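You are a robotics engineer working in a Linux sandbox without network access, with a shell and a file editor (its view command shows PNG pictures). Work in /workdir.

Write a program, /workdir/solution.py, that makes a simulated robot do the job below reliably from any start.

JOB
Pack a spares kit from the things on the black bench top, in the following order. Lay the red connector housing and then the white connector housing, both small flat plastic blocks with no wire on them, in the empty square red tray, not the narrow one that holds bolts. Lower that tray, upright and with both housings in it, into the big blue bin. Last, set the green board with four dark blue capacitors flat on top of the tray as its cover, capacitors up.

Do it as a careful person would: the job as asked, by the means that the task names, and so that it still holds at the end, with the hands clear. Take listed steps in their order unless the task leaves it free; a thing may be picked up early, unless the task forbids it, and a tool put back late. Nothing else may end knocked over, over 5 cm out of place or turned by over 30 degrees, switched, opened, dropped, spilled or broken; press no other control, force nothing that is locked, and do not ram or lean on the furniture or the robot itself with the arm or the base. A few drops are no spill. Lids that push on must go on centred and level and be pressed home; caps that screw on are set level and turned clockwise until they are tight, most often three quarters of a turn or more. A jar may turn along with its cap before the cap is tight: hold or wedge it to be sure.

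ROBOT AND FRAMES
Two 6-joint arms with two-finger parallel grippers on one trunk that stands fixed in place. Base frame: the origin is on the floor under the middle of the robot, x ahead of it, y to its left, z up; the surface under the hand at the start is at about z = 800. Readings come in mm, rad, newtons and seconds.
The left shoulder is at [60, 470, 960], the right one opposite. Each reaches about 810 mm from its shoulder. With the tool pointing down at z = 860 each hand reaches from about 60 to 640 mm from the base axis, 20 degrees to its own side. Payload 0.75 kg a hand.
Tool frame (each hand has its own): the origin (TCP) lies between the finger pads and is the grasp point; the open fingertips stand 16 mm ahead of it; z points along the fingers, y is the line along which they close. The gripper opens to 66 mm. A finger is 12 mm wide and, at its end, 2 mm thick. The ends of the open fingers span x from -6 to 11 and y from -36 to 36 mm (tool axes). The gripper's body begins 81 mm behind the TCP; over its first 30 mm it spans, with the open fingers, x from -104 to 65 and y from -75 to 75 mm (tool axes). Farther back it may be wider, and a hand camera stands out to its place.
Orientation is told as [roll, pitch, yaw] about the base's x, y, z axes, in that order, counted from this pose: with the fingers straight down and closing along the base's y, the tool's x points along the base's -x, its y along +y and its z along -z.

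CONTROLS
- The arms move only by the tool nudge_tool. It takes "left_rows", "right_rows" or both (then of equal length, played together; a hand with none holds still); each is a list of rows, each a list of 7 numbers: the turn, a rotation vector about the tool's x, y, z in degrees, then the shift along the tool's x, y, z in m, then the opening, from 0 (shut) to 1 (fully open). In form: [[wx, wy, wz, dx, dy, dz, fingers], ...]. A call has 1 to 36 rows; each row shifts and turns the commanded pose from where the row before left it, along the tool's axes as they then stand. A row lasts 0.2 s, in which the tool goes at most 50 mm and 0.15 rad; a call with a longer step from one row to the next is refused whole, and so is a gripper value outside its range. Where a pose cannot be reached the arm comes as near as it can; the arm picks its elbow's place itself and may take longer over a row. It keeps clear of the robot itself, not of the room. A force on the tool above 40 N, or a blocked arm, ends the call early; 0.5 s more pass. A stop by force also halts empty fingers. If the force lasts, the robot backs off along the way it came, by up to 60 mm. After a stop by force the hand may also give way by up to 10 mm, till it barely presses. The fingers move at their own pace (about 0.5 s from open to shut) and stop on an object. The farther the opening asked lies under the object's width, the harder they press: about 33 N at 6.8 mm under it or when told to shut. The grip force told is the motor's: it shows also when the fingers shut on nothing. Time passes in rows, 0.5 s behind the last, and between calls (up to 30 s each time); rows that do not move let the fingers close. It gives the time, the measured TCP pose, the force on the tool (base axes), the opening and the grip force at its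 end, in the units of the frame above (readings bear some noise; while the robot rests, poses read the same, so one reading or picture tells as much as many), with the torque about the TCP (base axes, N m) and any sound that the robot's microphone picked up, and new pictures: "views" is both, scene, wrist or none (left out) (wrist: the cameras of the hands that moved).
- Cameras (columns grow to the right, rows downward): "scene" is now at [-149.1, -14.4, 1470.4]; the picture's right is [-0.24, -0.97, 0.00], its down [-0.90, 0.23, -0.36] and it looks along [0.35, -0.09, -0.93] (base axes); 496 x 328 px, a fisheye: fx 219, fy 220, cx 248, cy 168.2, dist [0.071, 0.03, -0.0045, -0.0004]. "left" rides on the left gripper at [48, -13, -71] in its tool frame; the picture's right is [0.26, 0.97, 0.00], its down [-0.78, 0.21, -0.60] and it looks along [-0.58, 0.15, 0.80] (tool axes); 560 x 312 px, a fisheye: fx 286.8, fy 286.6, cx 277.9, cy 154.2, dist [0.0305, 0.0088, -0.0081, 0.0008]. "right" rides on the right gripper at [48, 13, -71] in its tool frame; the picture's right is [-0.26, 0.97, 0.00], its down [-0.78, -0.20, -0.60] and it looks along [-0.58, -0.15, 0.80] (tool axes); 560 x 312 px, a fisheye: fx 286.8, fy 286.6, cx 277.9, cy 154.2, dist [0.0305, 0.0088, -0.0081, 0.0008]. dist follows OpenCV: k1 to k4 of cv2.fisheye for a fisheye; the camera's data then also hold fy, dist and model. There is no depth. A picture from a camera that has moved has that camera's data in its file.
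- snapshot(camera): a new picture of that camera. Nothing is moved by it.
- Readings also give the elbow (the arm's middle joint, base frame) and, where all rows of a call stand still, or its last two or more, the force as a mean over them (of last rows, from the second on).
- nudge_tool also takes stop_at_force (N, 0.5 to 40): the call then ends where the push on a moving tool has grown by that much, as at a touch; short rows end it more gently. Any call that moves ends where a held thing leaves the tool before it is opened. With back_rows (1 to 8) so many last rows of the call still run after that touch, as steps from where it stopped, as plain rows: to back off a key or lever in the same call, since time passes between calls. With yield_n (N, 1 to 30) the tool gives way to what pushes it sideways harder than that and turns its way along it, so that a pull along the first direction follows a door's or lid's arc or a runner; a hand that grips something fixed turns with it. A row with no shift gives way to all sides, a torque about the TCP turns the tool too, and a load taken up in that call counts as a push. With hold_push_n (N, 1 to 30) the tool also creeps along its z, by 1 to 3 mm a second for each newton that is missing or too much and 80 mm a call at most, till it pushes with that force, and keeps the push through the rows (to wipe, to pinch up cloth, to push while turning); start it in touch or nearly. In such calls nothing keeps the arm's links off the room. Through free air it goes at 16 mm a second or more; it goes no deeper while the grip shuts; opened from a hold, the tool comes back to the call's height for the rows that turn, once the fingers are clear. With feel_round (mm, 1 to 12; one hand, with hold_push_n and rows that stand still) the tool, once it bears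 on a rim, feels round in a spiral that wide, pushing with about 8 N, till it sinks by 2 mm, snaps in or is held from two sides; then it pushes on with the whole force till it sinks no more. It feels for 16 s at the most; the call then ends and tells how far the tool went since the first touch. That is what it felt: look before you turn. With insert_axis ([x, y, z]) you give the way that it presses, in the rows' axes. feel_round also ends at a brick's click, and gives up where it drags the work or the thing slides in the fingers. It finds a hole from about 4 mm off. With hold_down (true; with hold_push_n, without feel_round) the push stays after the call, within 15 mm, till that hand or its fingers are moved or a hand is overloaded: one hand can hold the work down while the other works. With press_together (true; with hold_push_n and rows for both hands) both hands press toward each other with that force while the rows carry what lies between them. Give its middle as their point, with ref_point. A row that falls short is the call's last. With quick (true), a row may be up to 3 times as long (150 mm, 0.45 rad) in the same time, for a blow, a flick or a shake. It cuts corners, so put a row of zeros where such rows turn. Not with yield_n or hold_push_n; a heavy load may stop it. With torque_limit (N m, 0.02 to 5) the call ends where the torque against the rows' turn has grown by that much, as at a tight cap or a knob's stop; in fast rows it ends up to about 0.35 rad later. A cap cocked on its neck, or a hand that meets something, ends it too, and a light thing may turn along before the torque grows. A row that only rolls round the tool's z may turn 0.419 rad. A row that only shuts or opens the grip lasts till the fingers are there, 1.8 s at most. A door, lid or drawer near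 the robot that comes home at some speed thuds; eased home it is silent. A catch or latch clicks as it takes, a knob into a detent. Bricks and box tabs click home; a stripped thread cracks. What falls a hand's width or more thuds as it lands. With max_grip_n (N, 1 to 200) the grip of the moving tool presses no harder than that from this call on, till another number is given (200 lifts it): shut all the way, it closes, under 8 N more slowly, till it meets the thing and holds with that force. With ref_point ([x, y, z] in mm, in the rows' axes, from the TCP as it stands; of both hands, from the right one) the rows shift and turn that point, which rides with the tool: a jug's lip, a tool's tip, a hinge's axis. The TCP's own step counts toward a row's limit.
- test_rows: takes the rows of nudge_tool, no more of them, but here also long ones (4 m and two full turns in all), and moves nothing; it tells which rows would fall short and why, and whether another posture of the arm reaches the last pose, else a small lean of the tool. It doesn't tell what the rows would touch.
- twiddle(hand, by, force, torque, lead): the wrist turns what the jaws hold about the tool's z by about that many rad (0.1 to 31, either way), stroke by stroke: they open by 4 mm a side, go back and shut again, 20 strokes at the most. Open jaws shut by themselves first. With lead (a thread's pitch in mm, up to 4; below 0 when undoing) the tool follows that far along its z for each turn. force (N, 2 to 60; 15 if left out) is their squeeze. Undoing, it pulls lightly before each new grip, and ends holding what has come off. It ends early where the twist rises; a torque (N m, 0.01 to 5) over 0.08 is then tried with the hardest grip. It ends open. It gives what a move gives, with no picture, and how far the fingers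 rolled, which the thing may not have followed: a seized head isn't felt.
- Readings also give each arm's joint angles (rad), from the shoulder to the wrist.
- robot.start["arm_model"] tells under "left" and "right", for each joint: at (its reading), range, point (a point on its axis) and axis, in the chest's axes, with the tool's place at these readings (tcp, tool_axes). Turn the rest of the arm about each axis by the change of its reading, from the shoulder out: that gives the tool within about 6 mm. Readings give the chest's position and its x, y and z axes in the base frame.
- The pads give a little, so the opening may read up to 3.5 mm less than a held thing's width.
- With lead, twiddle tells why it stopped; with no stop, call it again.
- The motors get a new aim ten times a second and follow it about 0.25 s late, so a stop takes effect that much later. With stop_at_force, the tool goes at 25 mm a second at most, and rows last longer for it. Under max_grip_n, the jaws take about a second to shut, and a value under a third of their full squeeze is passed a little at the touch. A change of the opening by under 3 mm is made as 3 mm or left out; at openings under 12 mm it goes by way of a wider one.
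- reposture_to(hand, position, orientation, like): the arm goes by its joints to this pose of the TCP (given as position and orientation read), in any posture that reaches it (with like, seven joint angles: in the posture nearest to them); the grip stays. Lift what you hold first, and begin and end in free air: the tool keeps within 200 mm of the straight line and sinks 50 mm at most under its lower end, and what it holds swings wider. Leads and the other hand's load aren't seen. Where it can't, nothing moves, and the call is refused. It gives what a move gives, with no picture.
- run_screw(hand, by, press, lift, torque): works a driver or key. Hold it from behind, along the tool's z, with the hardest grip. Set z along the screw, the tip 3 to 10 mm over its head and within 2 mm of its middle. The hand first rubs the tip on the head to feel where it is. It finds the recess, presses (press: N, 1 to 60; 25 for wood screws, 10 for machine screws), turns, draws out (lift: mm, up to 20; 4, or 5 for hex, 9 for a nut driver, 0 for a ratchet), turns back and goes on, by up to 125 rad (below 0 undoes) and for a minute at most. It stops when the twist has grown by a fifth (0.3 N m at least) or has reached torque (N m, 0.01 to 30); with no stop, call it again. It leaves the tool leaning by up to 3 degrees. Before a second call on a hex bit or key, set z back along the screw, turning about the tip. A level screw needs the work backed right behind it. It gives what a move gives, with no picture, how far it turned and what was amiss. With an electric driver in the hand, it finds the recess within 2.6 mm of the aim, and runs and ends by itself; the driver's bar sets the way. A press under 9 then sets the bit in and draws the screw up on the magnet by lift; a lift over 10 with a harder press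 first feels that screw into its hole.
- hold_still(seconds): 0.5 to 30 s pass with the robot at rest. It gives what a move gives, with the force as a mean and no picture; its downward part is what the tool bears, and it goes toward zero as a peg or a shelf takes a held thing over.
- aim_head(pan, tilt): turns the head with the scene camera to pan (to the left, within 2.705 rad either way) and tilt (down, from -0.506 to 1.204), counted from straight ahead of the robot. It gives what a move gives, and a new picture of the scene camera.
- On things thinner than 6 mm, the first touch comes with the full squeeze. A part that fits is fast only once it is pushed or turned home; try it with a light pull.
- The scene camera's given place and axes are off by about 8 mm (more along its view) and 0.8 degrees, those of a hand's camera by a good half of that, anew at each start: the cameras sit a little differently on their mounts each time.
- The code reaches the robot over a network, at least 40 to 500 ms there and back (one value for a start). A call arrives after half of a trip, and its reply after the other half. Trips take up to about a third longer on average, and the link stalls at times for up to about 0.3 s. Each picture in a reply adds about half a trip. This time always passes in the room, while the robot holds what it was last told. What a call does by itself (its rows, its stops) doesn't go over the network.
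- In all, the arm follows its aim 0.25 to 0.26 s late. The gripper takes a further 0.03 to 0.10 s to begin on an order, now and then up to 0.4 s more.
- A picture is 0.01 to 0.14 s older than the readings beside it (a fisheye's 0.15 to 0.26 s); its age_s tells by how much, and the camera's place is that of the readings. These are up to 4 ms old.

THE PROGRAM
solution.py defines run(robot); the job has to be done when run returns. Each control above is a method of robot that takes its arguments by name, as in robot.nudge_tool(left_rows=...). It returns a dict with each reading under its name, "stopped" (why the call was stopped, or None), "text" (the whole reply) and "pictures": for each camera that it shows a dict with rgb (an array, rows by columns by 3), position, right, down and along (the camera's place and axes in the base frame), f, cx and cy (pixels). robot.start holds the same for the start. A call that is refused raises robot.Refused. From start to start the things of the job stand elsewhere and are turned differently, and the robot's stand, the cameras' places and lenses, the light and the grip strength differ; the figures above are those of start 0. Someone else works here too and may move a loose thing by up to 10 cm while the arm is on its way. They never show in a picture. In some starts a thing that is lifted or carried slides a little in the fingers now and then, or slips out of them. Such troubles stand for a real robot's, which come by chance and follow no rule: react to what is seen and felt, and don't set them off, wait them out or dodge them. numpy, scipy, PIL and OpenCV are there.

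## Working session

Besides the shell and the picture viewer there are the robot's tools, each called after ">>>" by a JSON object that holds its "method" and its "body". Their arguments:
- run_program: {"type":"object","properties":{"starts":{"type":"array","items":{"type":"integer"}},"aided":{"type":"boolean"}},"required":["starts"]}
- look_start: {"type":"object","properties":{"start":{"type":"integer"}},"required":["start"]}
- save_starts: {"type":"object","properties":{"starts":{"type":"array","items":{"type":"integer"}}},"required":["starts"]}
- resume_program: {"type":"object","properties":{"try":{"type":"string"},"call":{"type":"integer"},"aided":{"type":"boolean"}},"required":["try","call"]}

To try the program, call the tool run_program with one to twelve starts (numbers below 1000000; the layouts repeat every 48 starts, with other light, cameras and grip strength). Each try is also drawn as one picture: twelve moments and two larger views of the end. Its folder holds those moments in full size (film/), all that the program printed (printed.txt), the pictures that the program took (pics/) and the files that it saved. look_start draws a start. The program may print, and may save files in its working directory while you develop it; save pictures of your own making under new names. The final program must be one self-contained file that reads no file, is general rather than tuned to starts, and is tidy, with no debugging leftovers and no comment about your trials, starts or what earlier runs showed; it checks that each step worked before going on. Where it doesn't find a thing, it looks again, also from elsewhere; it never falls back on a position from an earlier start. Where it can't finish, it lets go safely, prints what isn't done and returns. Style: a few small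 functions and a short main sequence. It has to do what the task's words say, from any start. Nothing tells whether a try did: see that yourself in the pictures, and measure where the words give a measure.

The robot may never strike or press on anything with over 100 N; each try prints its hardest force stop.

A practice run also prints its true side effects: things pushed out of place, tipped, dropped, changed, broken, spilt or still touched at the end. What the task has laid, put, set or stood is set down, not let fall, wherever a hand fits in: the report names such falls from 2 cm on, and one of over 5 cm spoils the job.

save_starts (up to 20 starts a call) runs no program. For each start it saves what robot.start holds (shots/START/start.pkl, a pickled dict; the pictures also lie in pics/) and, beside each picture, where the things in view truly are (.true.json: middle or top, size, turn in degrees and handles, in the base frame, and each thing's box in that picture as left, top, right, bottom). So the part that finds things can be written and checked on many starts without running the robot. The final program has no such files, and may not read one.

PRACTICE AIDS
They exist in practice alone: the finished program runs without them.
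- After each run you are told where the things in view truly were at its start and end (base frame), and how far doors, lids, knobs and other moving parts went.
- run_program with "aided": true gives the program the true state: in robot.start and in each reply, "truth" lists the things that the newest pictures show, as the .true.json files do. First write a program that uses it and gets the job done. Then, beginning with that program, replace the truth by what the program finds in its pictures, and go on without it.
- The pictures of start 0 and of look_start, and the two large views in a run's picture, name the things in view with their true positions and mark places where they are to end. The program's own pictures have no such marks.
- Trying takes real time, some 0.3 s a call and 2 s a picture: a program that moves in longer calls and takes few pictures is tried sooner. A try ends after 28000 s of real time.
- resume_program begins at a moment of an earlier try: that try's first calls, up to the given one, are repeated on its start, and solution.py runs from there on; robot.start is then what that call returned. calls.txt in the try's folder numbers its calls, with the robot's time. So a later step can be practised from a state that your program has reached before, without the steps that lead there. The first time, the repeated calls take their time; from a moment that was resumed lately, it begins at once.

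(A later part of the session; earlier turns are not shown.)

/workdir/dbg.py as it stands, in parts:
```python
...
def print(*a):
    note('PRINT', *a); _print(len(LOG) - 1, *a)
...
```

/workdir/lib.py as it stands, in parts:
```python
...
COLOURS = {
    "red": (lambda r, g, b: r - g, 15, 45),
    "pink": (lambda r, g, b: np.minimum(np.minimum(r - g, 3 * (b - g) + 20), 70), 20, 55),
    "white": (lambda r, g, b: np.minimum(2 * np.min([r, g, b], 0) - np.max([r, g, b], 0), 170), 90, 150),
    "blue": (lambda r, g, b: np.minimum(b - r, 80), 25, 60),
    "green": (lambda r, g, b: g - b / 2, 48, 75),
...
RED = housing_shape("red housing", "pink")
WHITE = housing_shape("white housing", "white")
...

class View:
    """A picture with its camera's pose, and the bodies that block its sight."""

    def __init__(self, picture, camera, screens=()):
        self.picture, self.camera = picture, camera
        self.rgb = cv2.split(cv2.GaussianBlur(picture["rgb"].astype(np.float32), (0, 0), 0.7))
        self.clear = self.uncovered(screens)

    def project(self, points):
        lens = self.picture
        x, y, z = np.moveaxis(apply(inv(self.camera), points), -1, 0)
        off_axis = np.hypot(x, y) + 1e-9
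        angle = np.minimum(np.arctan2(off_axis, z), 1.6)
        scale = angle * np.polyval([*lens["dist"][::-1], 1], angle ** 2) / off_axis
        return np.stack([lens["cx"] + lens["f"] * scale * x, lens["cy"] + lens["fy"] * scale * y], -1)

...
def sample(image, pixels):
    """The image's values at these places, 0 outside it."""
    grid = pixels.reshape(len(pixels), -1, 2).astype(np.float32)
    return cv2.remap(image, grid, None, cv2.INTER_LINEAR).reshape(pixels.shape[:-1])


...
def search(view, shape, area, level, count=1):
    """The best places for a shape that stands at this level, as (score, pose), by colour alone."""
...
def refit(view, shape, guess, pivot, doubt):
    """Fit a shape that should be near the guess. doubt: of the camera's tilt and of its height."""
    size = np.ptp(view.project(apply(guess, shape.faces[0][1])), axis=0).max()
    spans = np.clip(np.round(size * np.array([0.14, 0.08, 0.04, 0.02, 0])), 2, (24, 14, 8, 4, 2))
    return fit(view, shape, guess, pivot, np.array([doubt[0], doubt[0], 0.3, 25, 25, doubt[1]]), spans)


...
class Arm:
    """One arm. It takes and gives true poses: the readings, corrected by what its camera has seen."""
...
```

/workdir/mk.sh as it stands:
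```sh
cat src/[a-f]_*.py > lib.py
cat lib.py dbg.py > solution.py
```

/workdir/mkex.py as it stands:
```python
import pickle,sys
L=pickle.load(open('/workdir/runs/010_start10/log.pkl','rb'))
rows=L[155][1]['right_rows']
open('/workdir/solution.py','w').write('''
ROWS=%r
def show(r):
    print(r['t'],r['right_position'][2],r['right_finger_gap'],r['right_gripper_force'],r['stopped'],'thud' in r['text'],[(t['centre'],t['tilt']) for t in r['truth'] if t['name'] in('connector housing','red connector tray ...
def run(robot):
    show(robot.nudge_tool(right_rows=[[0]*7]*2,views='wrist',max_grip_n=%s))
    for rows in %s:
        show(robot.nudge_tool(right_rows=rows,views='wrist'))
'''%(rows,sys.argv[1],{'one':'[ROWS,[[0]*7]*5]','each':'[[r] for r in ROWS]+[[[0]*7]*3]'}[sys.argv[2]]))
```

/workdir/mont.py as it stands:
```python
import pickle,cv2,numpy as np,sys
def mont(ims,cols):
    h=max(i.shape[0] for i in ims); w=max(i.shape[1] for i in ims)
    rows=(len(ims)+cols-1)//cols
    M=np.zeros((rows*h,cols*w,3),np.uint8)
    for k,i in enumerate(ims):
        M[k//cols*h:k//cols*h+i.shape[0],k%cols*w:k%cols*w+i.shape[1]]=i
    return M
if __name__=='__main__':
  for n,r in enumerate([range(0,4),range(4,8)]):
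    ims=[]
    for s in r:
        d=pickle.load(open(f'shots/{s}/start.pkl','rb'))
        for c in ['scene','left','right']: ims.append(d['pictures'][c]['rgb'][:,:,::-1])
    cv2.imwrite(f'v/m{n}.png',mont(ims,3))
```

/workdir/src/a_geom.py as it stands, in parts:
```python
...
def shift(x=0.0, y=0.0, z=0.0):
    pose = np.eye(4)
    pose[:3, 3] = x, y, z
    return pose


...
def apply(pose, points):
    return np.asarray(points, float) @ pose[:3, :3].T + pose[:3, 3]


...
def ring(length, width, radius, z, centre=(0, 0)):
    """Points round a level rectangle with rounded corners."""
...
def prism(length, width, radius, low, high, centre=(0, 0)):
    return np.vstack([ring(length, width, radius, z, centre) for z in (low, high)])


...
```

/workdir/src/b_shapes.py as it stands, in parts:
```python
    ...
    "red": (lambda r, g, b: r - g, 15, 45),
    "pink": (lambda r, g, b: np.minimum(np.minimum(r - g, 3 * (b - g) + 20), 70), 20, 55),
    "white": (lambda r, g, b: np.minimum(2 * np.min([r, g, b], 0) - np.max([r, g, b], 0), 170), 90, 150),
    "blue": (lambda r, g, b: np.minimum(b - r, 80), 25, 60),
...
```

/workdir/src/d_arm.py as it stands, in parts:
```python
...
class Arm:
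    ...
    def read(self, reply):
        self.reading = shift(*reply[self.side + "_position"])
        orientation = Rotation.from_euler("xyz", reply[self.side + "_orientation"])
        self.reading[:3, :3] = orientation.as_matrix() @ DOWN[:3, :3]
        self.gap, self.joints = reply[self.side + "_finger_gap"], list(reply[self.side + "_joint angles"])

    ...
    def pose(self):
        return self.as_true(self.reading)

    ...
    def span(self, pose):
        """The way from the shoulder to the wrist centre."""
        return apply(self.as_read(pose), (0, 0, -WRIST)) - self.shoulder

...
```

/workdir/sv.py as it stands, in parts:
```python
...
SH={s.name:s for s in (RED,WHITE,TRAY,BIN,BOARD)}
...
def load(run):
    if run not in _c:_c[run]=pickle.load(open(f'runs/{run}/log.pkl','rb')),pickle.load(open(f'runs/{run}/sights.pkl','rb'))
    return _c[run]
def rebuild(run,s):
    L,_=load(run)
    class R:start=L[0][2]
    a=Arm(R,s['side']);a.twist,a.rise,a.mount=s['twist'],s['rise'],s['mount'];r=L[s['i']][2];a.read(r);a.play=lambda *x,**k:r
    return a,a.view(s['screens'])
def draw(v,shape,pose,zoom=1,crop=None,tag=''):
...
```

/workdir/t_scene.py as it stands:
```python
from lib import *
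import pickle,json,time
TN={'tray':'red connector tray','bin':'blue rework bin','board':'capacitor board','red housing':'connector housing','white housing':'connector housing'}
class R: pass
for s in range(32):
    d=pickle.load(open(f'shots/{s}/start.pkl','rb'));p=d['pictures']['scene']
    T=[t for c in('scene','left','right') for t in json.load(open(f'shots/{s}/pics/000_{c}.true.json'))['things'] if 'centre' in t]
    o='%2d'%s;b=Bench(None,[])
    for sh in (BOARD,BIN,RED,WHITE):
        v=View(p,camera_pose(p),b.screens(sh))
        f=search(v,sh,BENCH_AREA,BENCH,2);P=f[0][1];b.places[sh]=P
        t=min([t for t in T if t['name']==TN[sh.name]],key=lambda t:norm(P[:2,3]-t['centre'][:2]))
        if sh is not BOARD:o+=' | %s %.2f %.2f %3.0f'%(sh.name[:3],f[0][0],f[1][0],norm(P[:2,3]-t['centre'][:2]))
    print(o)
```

>>> {"method": "resume_program", "body": {"try": "010_start10", "call": 153, "aided": true}}

```text
start 10: the program ran to its end; ended at 291 s after 9 calls; force stops 0; side effects: none; picture: runs/012_start10/film.png
truly, at the start (base frame, mm): connector housing middle [304.0, 68.0, 804.0], turned -152.0 degrees; red connector tray top [435.0, 41.0, 803.0], turned 68.0 degrees; connector housing middle [219.0, -98.0, 804.0], turned -18.0 degrees; red connector tray middle [435.0, 41.0, 811.0], turned 68.0 degrees; blue rework bin middle [472.0, -327.0, 840.0], turned -150.0 degrees; capacitor board middle [362.0, 358.0, 825.0], turned 72.0 degrees; brass nut middle [540.0, 280.0, 807.0], turned -80.0 degrees; hex bolt middle [560.0, 275.0, 808.0], turned -74.0 degrees; red bolt tray middle [569.0, 288.0, 811.0], turned -91.0 degrees
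truly, at the end (base frame, mm): connector housing middle [403.0, 25.0, 811.0], turned 156.0 degrees; red connector tray top [418.0, -1.0, 803.0], turned 61.0 degrees; connector housing middle [437.0, 13.0, 808.0], turned 154.0 degrees; red connector tray middle [418.0, -1.0, 811.0], turned 61.0 degrees; blue rework bin middle [472.0, -327.0, 840.0], turned -150.0 degrees; capacitor board middle [362.0, 358.0, 825.0], turned 72.0 degrees; sleeved lead connector middle [612.0, 140.0, 803.0], turned 162.0 degrees; screw dish middle [687.0, -36.0, 810.0], turned -90.0 degrees; driver bit middle [694.0, -114.0, 818.0], slid to 0.0 (shut 0.0, open 3.0); spade terminal middle [608.0, 212.0, 803.0], turned 134.0 degrees; sleeved lead middle [697.0, 119.0, 814.0]; red lead middle [689.0, 146.0, 817.0]; brass nut middle [540.0, 280.0, 807.0], turned -80.0 degrees; hex bolt middle [560.0, 275.0, 808.0], turned -74.0 degrees; hex bolt middle [545.0, 295.0, 808.0], turned -109.0 degrees; red bolt tray middle [569.0, 288.0, 811.0], turned -91.0 degrees
truly, parts that move: bare chassis fan rotor turns from 0 (shut) to 360 (open) degrees: -0 at the start, -0 to -0 on the way, -0 at the end; bare chassis breaker toggle turns from -25 (shut) to 25 (open) degrees: -25 at the start, -25 to -25 on the way, -25 at the end; right pallet stop turns from 0 (shut) to 175 (open) degrees: -0 at the start, -0 to -0 on the way, -0 at the end; red air valve turns from 0 (shut) to 90 (open) degrees: -0 at the start, -0 to -0 on the way, -0 at the end; current knob turns from -135 (shut) to 135 (open) degrees: 0 at the start, 0 to 0 on the way, 0 at the end; driver bit slides from 0 (shut) to 3 (open) mm: 0 at the start, 0 to 0 on the way, 0 at the end; left pallet stop turns from 0 (shut) to 175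 (open) degrees: -0 at the start, -0 to -0 on the way, -0 at the end; driver direction switch turns from 0 (shut) to 90 (open) degrees: 0 at the start, 0 to 0 on the way, 0 at the end
281.5 822.8 2.6 7.7 None False [([388.0, 4.0, 811.0], 91), ([415.0, -18.0, 809.0], 1), ([419.0, 6.0, 812.0], 1)]
282.6 825.4 2.6 7.9 None False [([388.0, 3.0, 814.0], 90), ([414.0, -19.0, 811.0], 0), ([419.0, 5.0, 813.0], 0)]
283.6 826.9 2.6 7.9 None False [([387.0, 2.0, 815.0], 89), ([414.0, -20.0, 812.0], 1), ([419.0, 4.0, 814.0], 1)]
284.7 837.4 2.6 7.9 None False [([387.0, 1.0, 825.0], 89), ([414.0, -22.0, 822.0], 2), ([418.0, 2.0, 824.0], 2)]
285.9 865.3 6.4 0.1 None False [([399.0, 21.0, 830.0], 77), ([421.0, -9.0, 833.0], 20), ([418.0, 1.0, 833.0], 20)]
287.4 873.9 0.0 13.8 stopped in row 1 (right hand): the held thing left the tool; the commanded pose is now the measured one False [([403.0, 25.0, 811.0], 90), ([437.0, 13.0, 808.0], 0), ([418.0, -1.0, 811.0], 0)]
288.4 878.5 0.0 13.8 None False [([403.0, 25.0, 811.0], 90), ([437.0, 13.0, 808.0], 0), ([418.0, -1.0, 811.0], 0)]
289.5 883.5 0.0 14.5 None False [([403.0, 25.0, 811.0], 90), ([437.0, 13.0, 808.0], 0), ([418.0, -1.0, 811.0], 0)]
290.9 884.4 0.0 13.9 None False [([403.0, 25.0, 811.0], 90), ([437.0, 13.0, 808.0], 0), ([418.0, -1.0, 811.0], 0)]
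```

```bash
cd /workdir && python3 mkex.py 12 each
```

```text
(no output)
```

>>> {"method": "resume_program", "body": {"try": "010_start10", "call": 153, "aided": true}}

```text
start 10: the program ran to its end; ended at 291 s after 9 calls; force stops 0; side effects: housing tray is still touched; picture: runs/013_start10/film.png
truly, at the start (base frame, mm): connector housing middle [304.0, 68.0, 804.0], turned -152.0 degrees; red connector tray top [435.0, 41.0, 803.0], turned 68.0 degrees; connector housing middle [219.0, -98.0, 804.0], turned -18.0 degrees; red connector tray middle [435.0, 41.0, 811.0], turned 68.0 degrees; blue rework bin middle [472.0, -327.0, 840.0], turned -150.0 degrees; capacitor board middle [362.0, 358.0, 825.0], turned 72.0 degrees; brass nut middle [540.0, 280.0, 807.0], turned -80.0 degrees; hex bolt middle [560.0, 275.0, 808.0], turned -74.0 degrees; red bolt tray middle [569.0, 288.0, 811.0], turned -91.0 degrees
truly, at the end (base frame, mm): connector housing middle [392.0, 4.0, 906.0], turned 104.0 degrees; red connector tray top [423.0, 5.0, 897.0], turned 62.0 degrees; connector housing middle [419.0, -19.0, 903.0], turned 131.0 degrees; red connector tray middle [423.0, 5.0, 905.0], turned 62.0 degrees; blue rework bin middle [472.0, -327.0, 840.0], turned -150.0 degrees; capacitor board middle [362.0, 358.0, 825.0], turned 72.0 degrees; sleeved lead connector middle [612.0, 140.0, 803.0], turned 162.0 degrees; screw dish middle [687.0, -36.0, 810.0], turned -90.0 degrees; sleeved lead middle [697.0, 119.0, 814.0]; red lead middle [689.0, 146.0, 817.0]; brass nut middle [540.0, 280.0, 807.0], turned -80.0 degrees; hex bolt middle [560.0, 275.0, 808.0], turned -74.0 degrees; hex bolt middle [545.0, 295.0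, 808.0], turned -109.0 degrees; red bolt tray middle [569.0, 288.0, 811.0], turned -91.0 degrees; hex bolt middle [595.0, 285.0, 808.0], turned 149.0 degrees; hex bolt middle [580.0, 296.0, 808.0], turned 155.0 degrees
281.5 822.8 2.3 14.1 None False [([388.0, 4.0, 812.0], 91), ([414.0, -18.0, 809.0], 1), ([419.0, 6.0, 812.0], 1)]
282.6 825.9 2.3 14.3 None False [([388.0, 3.0, 814.0], 90), ([415.0, -19.0, 812.0], 0), ([419.0, 5.0, 814.0], 0)]
283.6 826.1 2.3 14.3 None False [([387.0, 2.0, 814.0], 89), ([414.0, -21.0, 811.0], 1), ([418.0, 3.0, 814.0], 1)]
284.7 837.2 2.3 14.3 None False [([388.0, 1.0, 825.0], 89), ([414.0, -21.0, 822.0], 2), ([419.0, 2.0, 824.0], 2)]
285.7 864.1 2.3 14.6 None False [([389.0, 2.0, 851.0], 89), ([415.0, -21.0, 849.0], 2), ([420.0, 3.0, 851.0], 2)]
286.8 890.7 2.3 14.4 None False [([390.0, 2.0, 878.0], 89), ([416.0, -20.0, 876.0], 2), ([421.0, 4.0, 878.0], 2)]
287.8 910.5 2.3 14.3 None False [([392.0, 4.0, 898.0], 89), ([418.0, -19.0, 896.0], 2), ([423.0, 5.0, 897.0], 2)]
288.9 917.5 2.3 14.8 None False [([392.0, 4.0, 905.0], 89), ([418.0, -19.0, 902.0], 2), ([423.0, 5.0, 904.0], 2)]
290.3 918.3 2.3 13.8 None False [([392.0, 4.0, 906.0], 89), ([418.0, -19.0, 903.0], 2), ([423.0, 5.0, 905.0], 2)]
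```

```bash
cd /workdir && sh mk.sh && cat > an8.py <<'E'
from sv import *
import glob,os,copy
np.set_printoptions(suppress=True,precision=2,linewidth=170)
def wh(r,g,b): return 2*np.min([r,g,b],0)-np.max([r,g,b],0)
COLOURS['w170']=(lambda r,g,b:np.minimum(wh(r,g,b),170),0,0)
COLOURS['w']=(wh,0,0)
COLOURS['w3']=(lambda r,g,b:np.maximum(wh(r,g,b),0)**3/200**2,0,0)
COLOURS['w4']=(lambda r,g,b:np.maximum(wh(r,g,b),0)**4/200**3,0,0)
COLOURS['p110']=(lambda r,g,b:np.minimum(np.minimum(r-g,3*(b-g)+20),110),0,0)
def var(c,body):
    s=copy.copy(WHITE);s.parts=[(c,body,40)];return s
P=prism(28,14,0,0,9);T=ring(28,14,0,9)
V={'white housing':{'clip':var('w170',P),'raw':var('w',P),'top3':var('w3',T),'top4':var('w4',T)},'red housing':{'clip':var('pink',P),'p110':var('p110',P)}}
R={};rng=np.random.default_rng(0)
for d in sorted(glob.glob('runs/010*')):
    run=os.path.basename(d);L,S=load(run);n={}
    for s in S:
        if 'housing' in s['shape'] and s['place'] is not None:
            key=(s['shape'],'hover' if s['reach']==0 else 'tray' if s['level']>801 else 'bench');n[run,key]=n.get((run,key),0)+1
            if n[run,key]>2:continue
            a,v=rebuild(run,s);g=s['place'].copy();g[2,3]=s['level'];g=shift(*rng.normal(0,2,2),0)@g
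            sc=search(v,SH[s['shape']],[(m-10,m+10) for m in g[:2,3]],s['level'])[0][0]
            R.setdefault(key+('score',),[]).append((sc,0))
            for k,sh in V[s['shape']].items():
                f=refit(v,sh,g,a.pose[:3,3],(0.005,1.5));R.setdefault(key+(k,),[]).append((f.fitting,f.pose[2,3]-s['level']))
    _c=__import__('sv')._c;_c.clear()
for k,x in sorted(R.items()):
    x=np.array(x);print(k,len(x),'fit',np.percentile(x[:,0],[0,10,50]),'dz',np.percentile(x[:,1],[0,10,50,90,100]).round(1))
run='010_start10'
for s in load(run)[1]:
    if s['i'] in(109,113,115,121,170,177):
        a,v=rebuild(run,s);print(s['i'],s['shape'],[round(q[0],2) for q in search(v,SH[s['shape']],[(m-130,m+130) for m in s['guess'][:2,3]],s['level'],2)])
E
python3 an8.py
```

```text
('red housing', 'bench', 'clip') 14 fit [0.68 0.76 0.91] dz [0.6 1.2 2.4 3.  3.1]
('red housing', 'bench', 'p110') 14 fit [0.78 0.88 0.97] dz [-0.1  0.9  1.9  2.7  3.1]
('red housing', 'bench', 'score') 14 fit [0.61 0.71 0.89] dz [0. 0. 0. 0. 0.]
('red housing', 'hover', 'clip') 17 fit [0.82 0.94 1.  ] dz [-1.6 -0.3  1.3  2.7  2.9]
('red housing', 'hover', 'p110') 17 fit [0.82 0.97 1.  ] dz [-2.1 -1.6  0.5  1.7  2.2]
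('red housing', 'hover', 'score') 17 fit [0.78 0.79 0.85] dz [0. 0. 0. 0. 0.]
('red housing', 'tray', 'clip') 24 fit [0.57 0.71 0.97] dz [-1.2 -0.8  1.   2.1  2.5]
('red housing', 'tray', 'p110') 24 fit [0.72 0.84 0.97] dz [-1.9 -1.4 -0.3  0.9  1.2]
('red housing', 'tray', 'score') 24 fit [0.13 0.42 0.75] dz [0. 0. 0. 0. 0.]
('white housing', 'bench', 'clip') 24 fit [0.7  0.8  0.97] dz [-0.1  1.   2.5  2.9  3.4]
('white housing', 'bench', 'raw') 24 fit [0.72 0.82 1.  ] dz [-0.4 -0.1  0.9  1.4  1.8]
('white housing', 'bench', 'score') 24 fit [0.82 0.85 0.88] dz [0. 0. 0. 0. 0.]
('white housing', 'bench', 'top3') 24 fit [0.85 0.93 1.  ] dz [-1.8 -1.5  0.3  1.6  2.2]
('white housing', 'bench', 'top4') 24 fit [0.93 0.96 1.  ] dz [-2.4 -2.2 -0.9  1.   1.6]
('white housing', 'hover', 'clip') 15 fit [0.95 1.   1.  ] dz [-0.2  0.6  1.3  3.   3.3]
('white housing', 'hover', 'raw') 15 fit [0.97 1.   1.  ] dz [-1.3 -1.1  0.1  1.7  1.8]
('white housing', 'hover', 'score') 15 fit [0.79 0.8  0.84] dz [0. 0. 0. 0. 0.]
('white housing', 'hover', 'top3') 15 fit [0.82 0.9  1.  ] dz [-3.2 -2.3 -0.3  0.7  0.8]
('white housing', 'hover', 'top4') 15 fit [0.8  0.89 1.  ] dz [-3.9 -3.2 -1.  -0.4 -0.2]
('white housing', 'tray', 'clip') 24 fit [0.72 0.8  0.93] dz [-2.1 -1.1 -0.2  1.8  2.6]
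('white housing', 'tray', 'raw') 24 fit [0.5  0.65 0.82] dz [-2.9 -2.4 -1.  -0.   1.5]
('white housing', 'tray', 'score') 24 fit [0.8  0.82 0.87] dz [0. 0. 0. 0. 0.]
('white housing', 'tray', 'top3') 24 fit [0.97 1.   1.  ] dz [-2.1 -1.9 -1.2 -0.3  1.2]
('white housing', 'tray', 'top4') 24 fit [0.97 1.   1.  ] dz [-2.8 -2.7 -1.9 -1.2  0.4]
109 red housing [0.6, 0.28]
113 red housing [0.66, 0.28]
115 red housing [0.38, 0.34]
121 red housing [0.65, 0.28]
170 red housing [0.35, 0.32]
177 white housing [0.28, 0.28]
```

```bash
cd /workdir && cat > an9.py <<'E'
from sv import *
import glob,os,copy
np.set_printoptions(suppress=True,precision=0,linewidth=170)
ims=[]
for d in sorted(glob.glob('runs/010*')):
    run=os.path.basename(d);L,S=load(run);seen=set()
    for s in S:
        if s['shape']=='red housing' and s['place'] is not None and s['level']>801 and (s['side'],s['level']) not in seen:
            seen.add((s['side'],s['level']))
            a,v=rebuild(run,s);P=s['place'];g=P
            sc=search(v,RED,[(m-10,m+10) for m in g[:2,3]],s['level'])[0][0]
            top=np.array([sample(c,v.project(apply(P,ring(18,6,0,9)))) for c in v.rgb]).mean(1)
            rg=np.array([sample(c,v.project(apply(P,ring(40,26,12,5)))) for c in v.rgb]).T
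            print(run[4:],s['i'],s['side'][0],s['level'],'%.2f'%sc,top,np.median(rg,0))
            ims.append(draw(v,RED,P,1.5,150,'%s %d'%(run[9:],s['i'])))
    __import__('sv')._c.clear()
cv2.imwrite('v/a.png',mont(ims,7))
E
python3 an9.py
```

```text
start0 79 r 803.0 0.51 [251. 160. 189.] [178. 110. 114.]
start0 144 r 807.0 0.47 [254. 152. 185.] [169. 101. 107.]
start10 56 l 803.0 0.72 [254. 158. 181.] [198. 128. 131.]
start11 59 l 803.0 0.89 [254. 187. 209.] [218. 128. 125.]
start11 117 r 807.0 0.88 [254. 176. 198.] [203. 133. 128.]
start12 53 l 803.0 0.66 [243. 134. 160.] [145.  88.  91.]
start12 111 r 807.0 0.73 [254. 114. 145.] [147.  96.  97.]
start13 52 r 803.0 0.52 [246. 138. 169.] [160.  89.  94.]
start13 107 r 807.0 0.47 [250. 140. 172.] [168.  95. 101.]
start2 53 l 803.0 0.12 [252. 188. 216.] [219. 148. 159.]
start2 110 r 807.0 0.19 [246. 153. 196.] [171. 117. 134.]
start3 51 l 803.0 0.38 [253. 168. 196.] [199. 133. 141.]
start3 106 r 807.0 0.59 [252. 143. 171.] [163. 114. 118.]
start5 61 l 803.0 0.87 [255. 114. 135.] [162.  77.  72.]
start5 117 r 807.0 0.87 [255. 135. 156.] [180.  93.  89.]
start6 58 r 803.0 0.87 [243. 131. 151.] [149.  82.  80.]
start6 110 r 807.0 0.87 [254. 135. 155.] [142.  93.  91.]
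start7 52 r 803.0 0.77 [238. 160. 180.] [179. 108. 109.]
start7 104 r 807.0 0.70 [254. 179. 206.] [192. 122. 126.]
start8 53 l 803.0 0.86 [247. 143. 168.] [168. 107. 106.]
start8 225 r 803.0 0.86 [249.  89. 119.] [129.  59.  58.]
start8 258 r 807.0 0.87 [254. 115. 139.] [147.  93.  90.]
start9 58 r 803.0 0.77 [254. 123. 152.] [155. 106. 108.]
start9 137 r 807.0 0.81 [254. 154. 181.] [162. 108. 109.]
```

View /workdir/v/a.png

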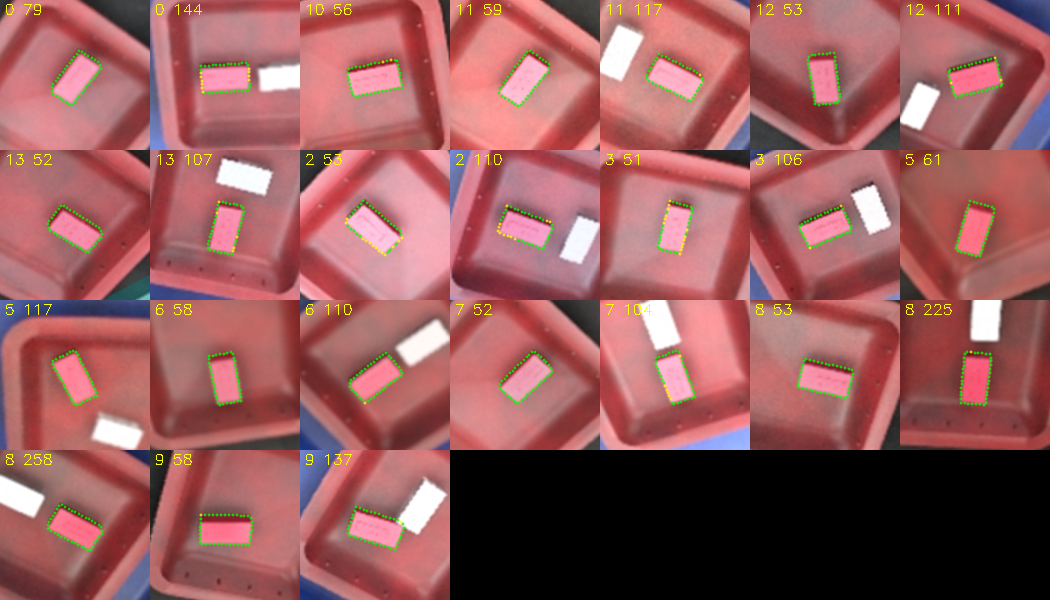

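```bash
cd /workdir && cat > ed.py <<'E'
def sub(f,a,b):
    import glob
    f=glob.glob('/workdir/src/'+f+'_*.py')[0];s=open(f).read()
    assert s.count(a)==1,(f,a,s.count(a))
    open(f,'w').write(s.replace(a,b))
def between(f,a,b,new):
    import glob
    f=glob.glob('/workdir/src/'+f+'_*.py')[0];s=open(f).read()
    i=s.index(a);j=s.index(b,i) if b else len(s)
    open(f,'w').write(s[:i]+new+s[j:])
E
python3 - <<'E'
from ed import *
sub('c','''class View:''','''def balanced(rgb):
    """The picture's channels, smoothed, with the colour cast of its grey parts taken out."""
    rgb = cv2.GaussianBlur(rgb.astype(np.float32), (0, 0), 0.7)
    grey = rgb[(np.ptp(rgb, axis=2) < 0.25 * rgb.max(axis=2)) & (rgb.max(axis=2) < 240)]
    cast = np.median(grey / grey.mean(axis=1, keepdims=True), axis=0) if len(grey) else 1
    return cv2.split(rgb / np.float32(cast))


class View:''')
sub('c','cv2.split(cv2.GaussianBlur(picture["rgb"].astype(np.float32), (0, 0), 0.7))','balanced(picture["rgb"])')
sub('b','3 * (b - g) + 20), 70), 20, 55)','3 * (b - g) + 15), 110), 25, 60)')
sub('b','lambda r, g, b: np.minimum(2 * np.min([r, g, b], 0) - np.max([r, g, b], 0), 170), 90, 150)','lambda r, g, b: np.maximum(2 * np.min([r, g, b], 0) - np.max([r, g, b], 0), 0) ** 3 / 4e4, 20, 80)')
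E
sh mk.sh; python3 an9.py; python3 t_scene.py | awk '{for(i=1;i<=NF;i++){if($i=="red"||$i=="whi"||$i=="bin"){k=$i; if(!(k in m)||$(i+1)<m[k])m[k]=$(i+1); if($(i+2)>s[k])s[k]=$(i+2); if($(i+3)>e[k])e[k]=$(i+3)}}}END{for(k in m)print k,"min score",m[k],"max second",s[k],"max err",e[k]}'
```

```text
start0 79 r 803.0 0.86 [259. 160. 185.] [184. 109. 112.]
start0 144 r 807.0 0.85 [262. 152. 180.] [174. 101. 104.]
start10 56 l 803.0 0.69 [243. 159. 188.] [189. 129. 136.]
start11 59 l 803.0 0.88 [249. 185. 216.] [213. 126. 130.]
start11 117 r 807.0 0.89 [248. 174. 204.] [198. 132. 133.]
start12 53 l 803.0 0.85 [248. 133. 158.] [148.  87.  90.]
start12 111 r 807.0 0.88 [256. 113. 145.] [148.  95.  97.]
start13 52 r 803.0 0.90 [251. 139. 165.] [164.  89.  91.]
start13 107 r 807.0 0.92 [256. 141. 166.] [173.  96.  97.]
start2 53 l 803.0 0.84 [261. 190. 207.] [227. 149. 152.]
start2 110 r 807.0 0.86 [266. 156. 179.] [185. 119. 123.]
start3 51 l 803.0 0.56 [255. 166. 195.] [201. 132. 141.]
start3 106 r 807.0 0.76 [254. 142. 171.] [164. 113. 118.]
start5 61 l 803.0 0.89 [241. 113. 145.] [153.  76.  78.]
start5 117 r 807.0 0.88 [250. 134. 160.] [177.  92.  92.]
start6 58 r 803.0 0.88 [237. 129. 156.] [146.  81.  83.]
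start6 110 r 807.0 0.88 [251. 133. 159.] [140.  92.  93.]
start7 52 r 803.0 0.87 [234. 161. 183.] [176. 108. 111.]
start7 104 r 807.0 0.83 [251. 179. 208.] [189. 122. 127.]
start8 53 l 803.0 0.87 [255. 140. 166.] [174. 104. 105.]
start8 225 r 803.0 0.88 [253.  87. 120.] [131.  57.  59.]
start8 258 r 807.0 0.85 [261. 112. 139.] [151.  91.  90.]
start9 58 r 803.0 0.84 [258. 122. 152.] [157. 105. 107.]
start9 137 r 807.0 0.87 [258. 153. 179.] [164. 108. 108.]
bin min score 0.55 max second 0.72 max err 50
red min score 0.62 max second 0.43 max err 37
whi min score 0.71 max second 0.60 max err 35
```

```bash
cd /workdir && cat > an10.py <<'E'
from sv import *
import glob,os
for d in sorted(glob.glob('runs/%s*'%sys.argv[1])):
    run=os.path.basename(d);L,S=load(run);o=run
    class R:start=L[0][2]
    for side in('left','right'):
        a=Arm(R,side);X=[]
        for n,k,r in L[1:]:
            if side+'_rows' in k:a.read(r);X.append((norm(a.span(a.pose)),norm(r[side+'_force'])))
        X=np.array(X);o+=' | '+' '.join('%3.0f'%X[(X[:,0]>=lo)&(X[:,0]<hi),1].max(initial=0) for lo,hi in((0,480),(480,530),(530,555),(555,570),(570,580),(580,610)))
    print(o);__import__('sv')._c.clear()
E
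python3 an10.py 010; cat t_plan.py
```

```text
010_start0 |  18  25  10  29   0  14 |  22  19  27  28  30  31
010_start10 |  15  21  22  27  31  29 |  19  20  23  22  25   7
010_start11 |  21  24  25  28  27   9 |  20  21   0  25  38  38
010_start12 |  14  22  26  27   0   0 |  20  22  26  31  32  34
010_start13 |  16  20  23   0   0   0 |  20  22  27  29  33  26
010_start2 |  17  24  27  25  32  32 |  17  14  24  28   0  33
010_start3 |  19  20  26  25   0  28 |  15  24  23   0   0   0
010_start5 |  22  22  27  26  28  32 |  18  19  25  26   0  32
010_start6 |  17  24  25  29   0   0 |  21  21  26  32  28  29
010_start7 |  18  22  27  28   0   0 |  18  19  24  26  30  31
010_start8 |  18  22  25   9  28  34 |  18  21   0   0  28  37
010_start9 |  18  26  24  26   0   0 |  18  22  28  31  29   8
from lib import *
import pickle,json,glob,time,sys
np.set_printoptions(suppress=True,precision=0)
for s in range(int(sys.argv[1]),int(sys.argv[2])):
    st=pickle.load(open(f'shots/{s}/start.pkl','rb'))
    T=json.load(open(glob.glob(f'shots/{s}/pics/*scene.true.json')[0]))
    if s==0:print(str(T)[:600])
    class R:start=st
    arms=[Arm(R,'left'),Arm(R,'right')];b=Bench(R,arms)
    T=T if isinstance(T,list) else T['things']
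    def P(t):return shift(*t['centre'][:2],800)@turn(z=np.radians(t['yaw']))
    g=lambda n:[t for t in T if t['name']==n and 'centre' in t]
    try:
        h=g('connector housing')
        b.places={BIN:P(g('blue rework bin')[0]),TRAY:P(g('red connector tray')[0]),BOARD:P(g('capacitor board')[0]),RED:P(h[0]),WHITE:P(h[1])}
    except IndexError:print(s,'missing');continue
    o=[];t0=time.time()
    for _ in range(9):
        if not pending(b):break
        sh=pending(b)[0];p=plan_move(b,sh,b.places[sh],seats(b,sh));rel=p.effort==np.inf
        if rel:p=plan_relay(b,sh,seats(b,sh))
        if p.effort==np.inf:o.append('NOPLAN '+sh.name);break
        o.append('%s%s:%s %.1f l%.0f o%d s%d/%d%s'%(sh.name[:2],'~' if rel else '',p.arm.side[0],p.effort,np.degrees(tilt_of(p.grasp.pose@DOWN)),p.grasp.opening,norm(p.arm.span(b.places[sh]@p.grasp.pose)),norm(p.arm.span(p.goal@p.grasp.pose)),p.goal[:2,3] if rel else ''))
        b.settle(sh,p.goal)
    print(s,'%.0fs'%(time.time()-t0),' | '.join(o))
```

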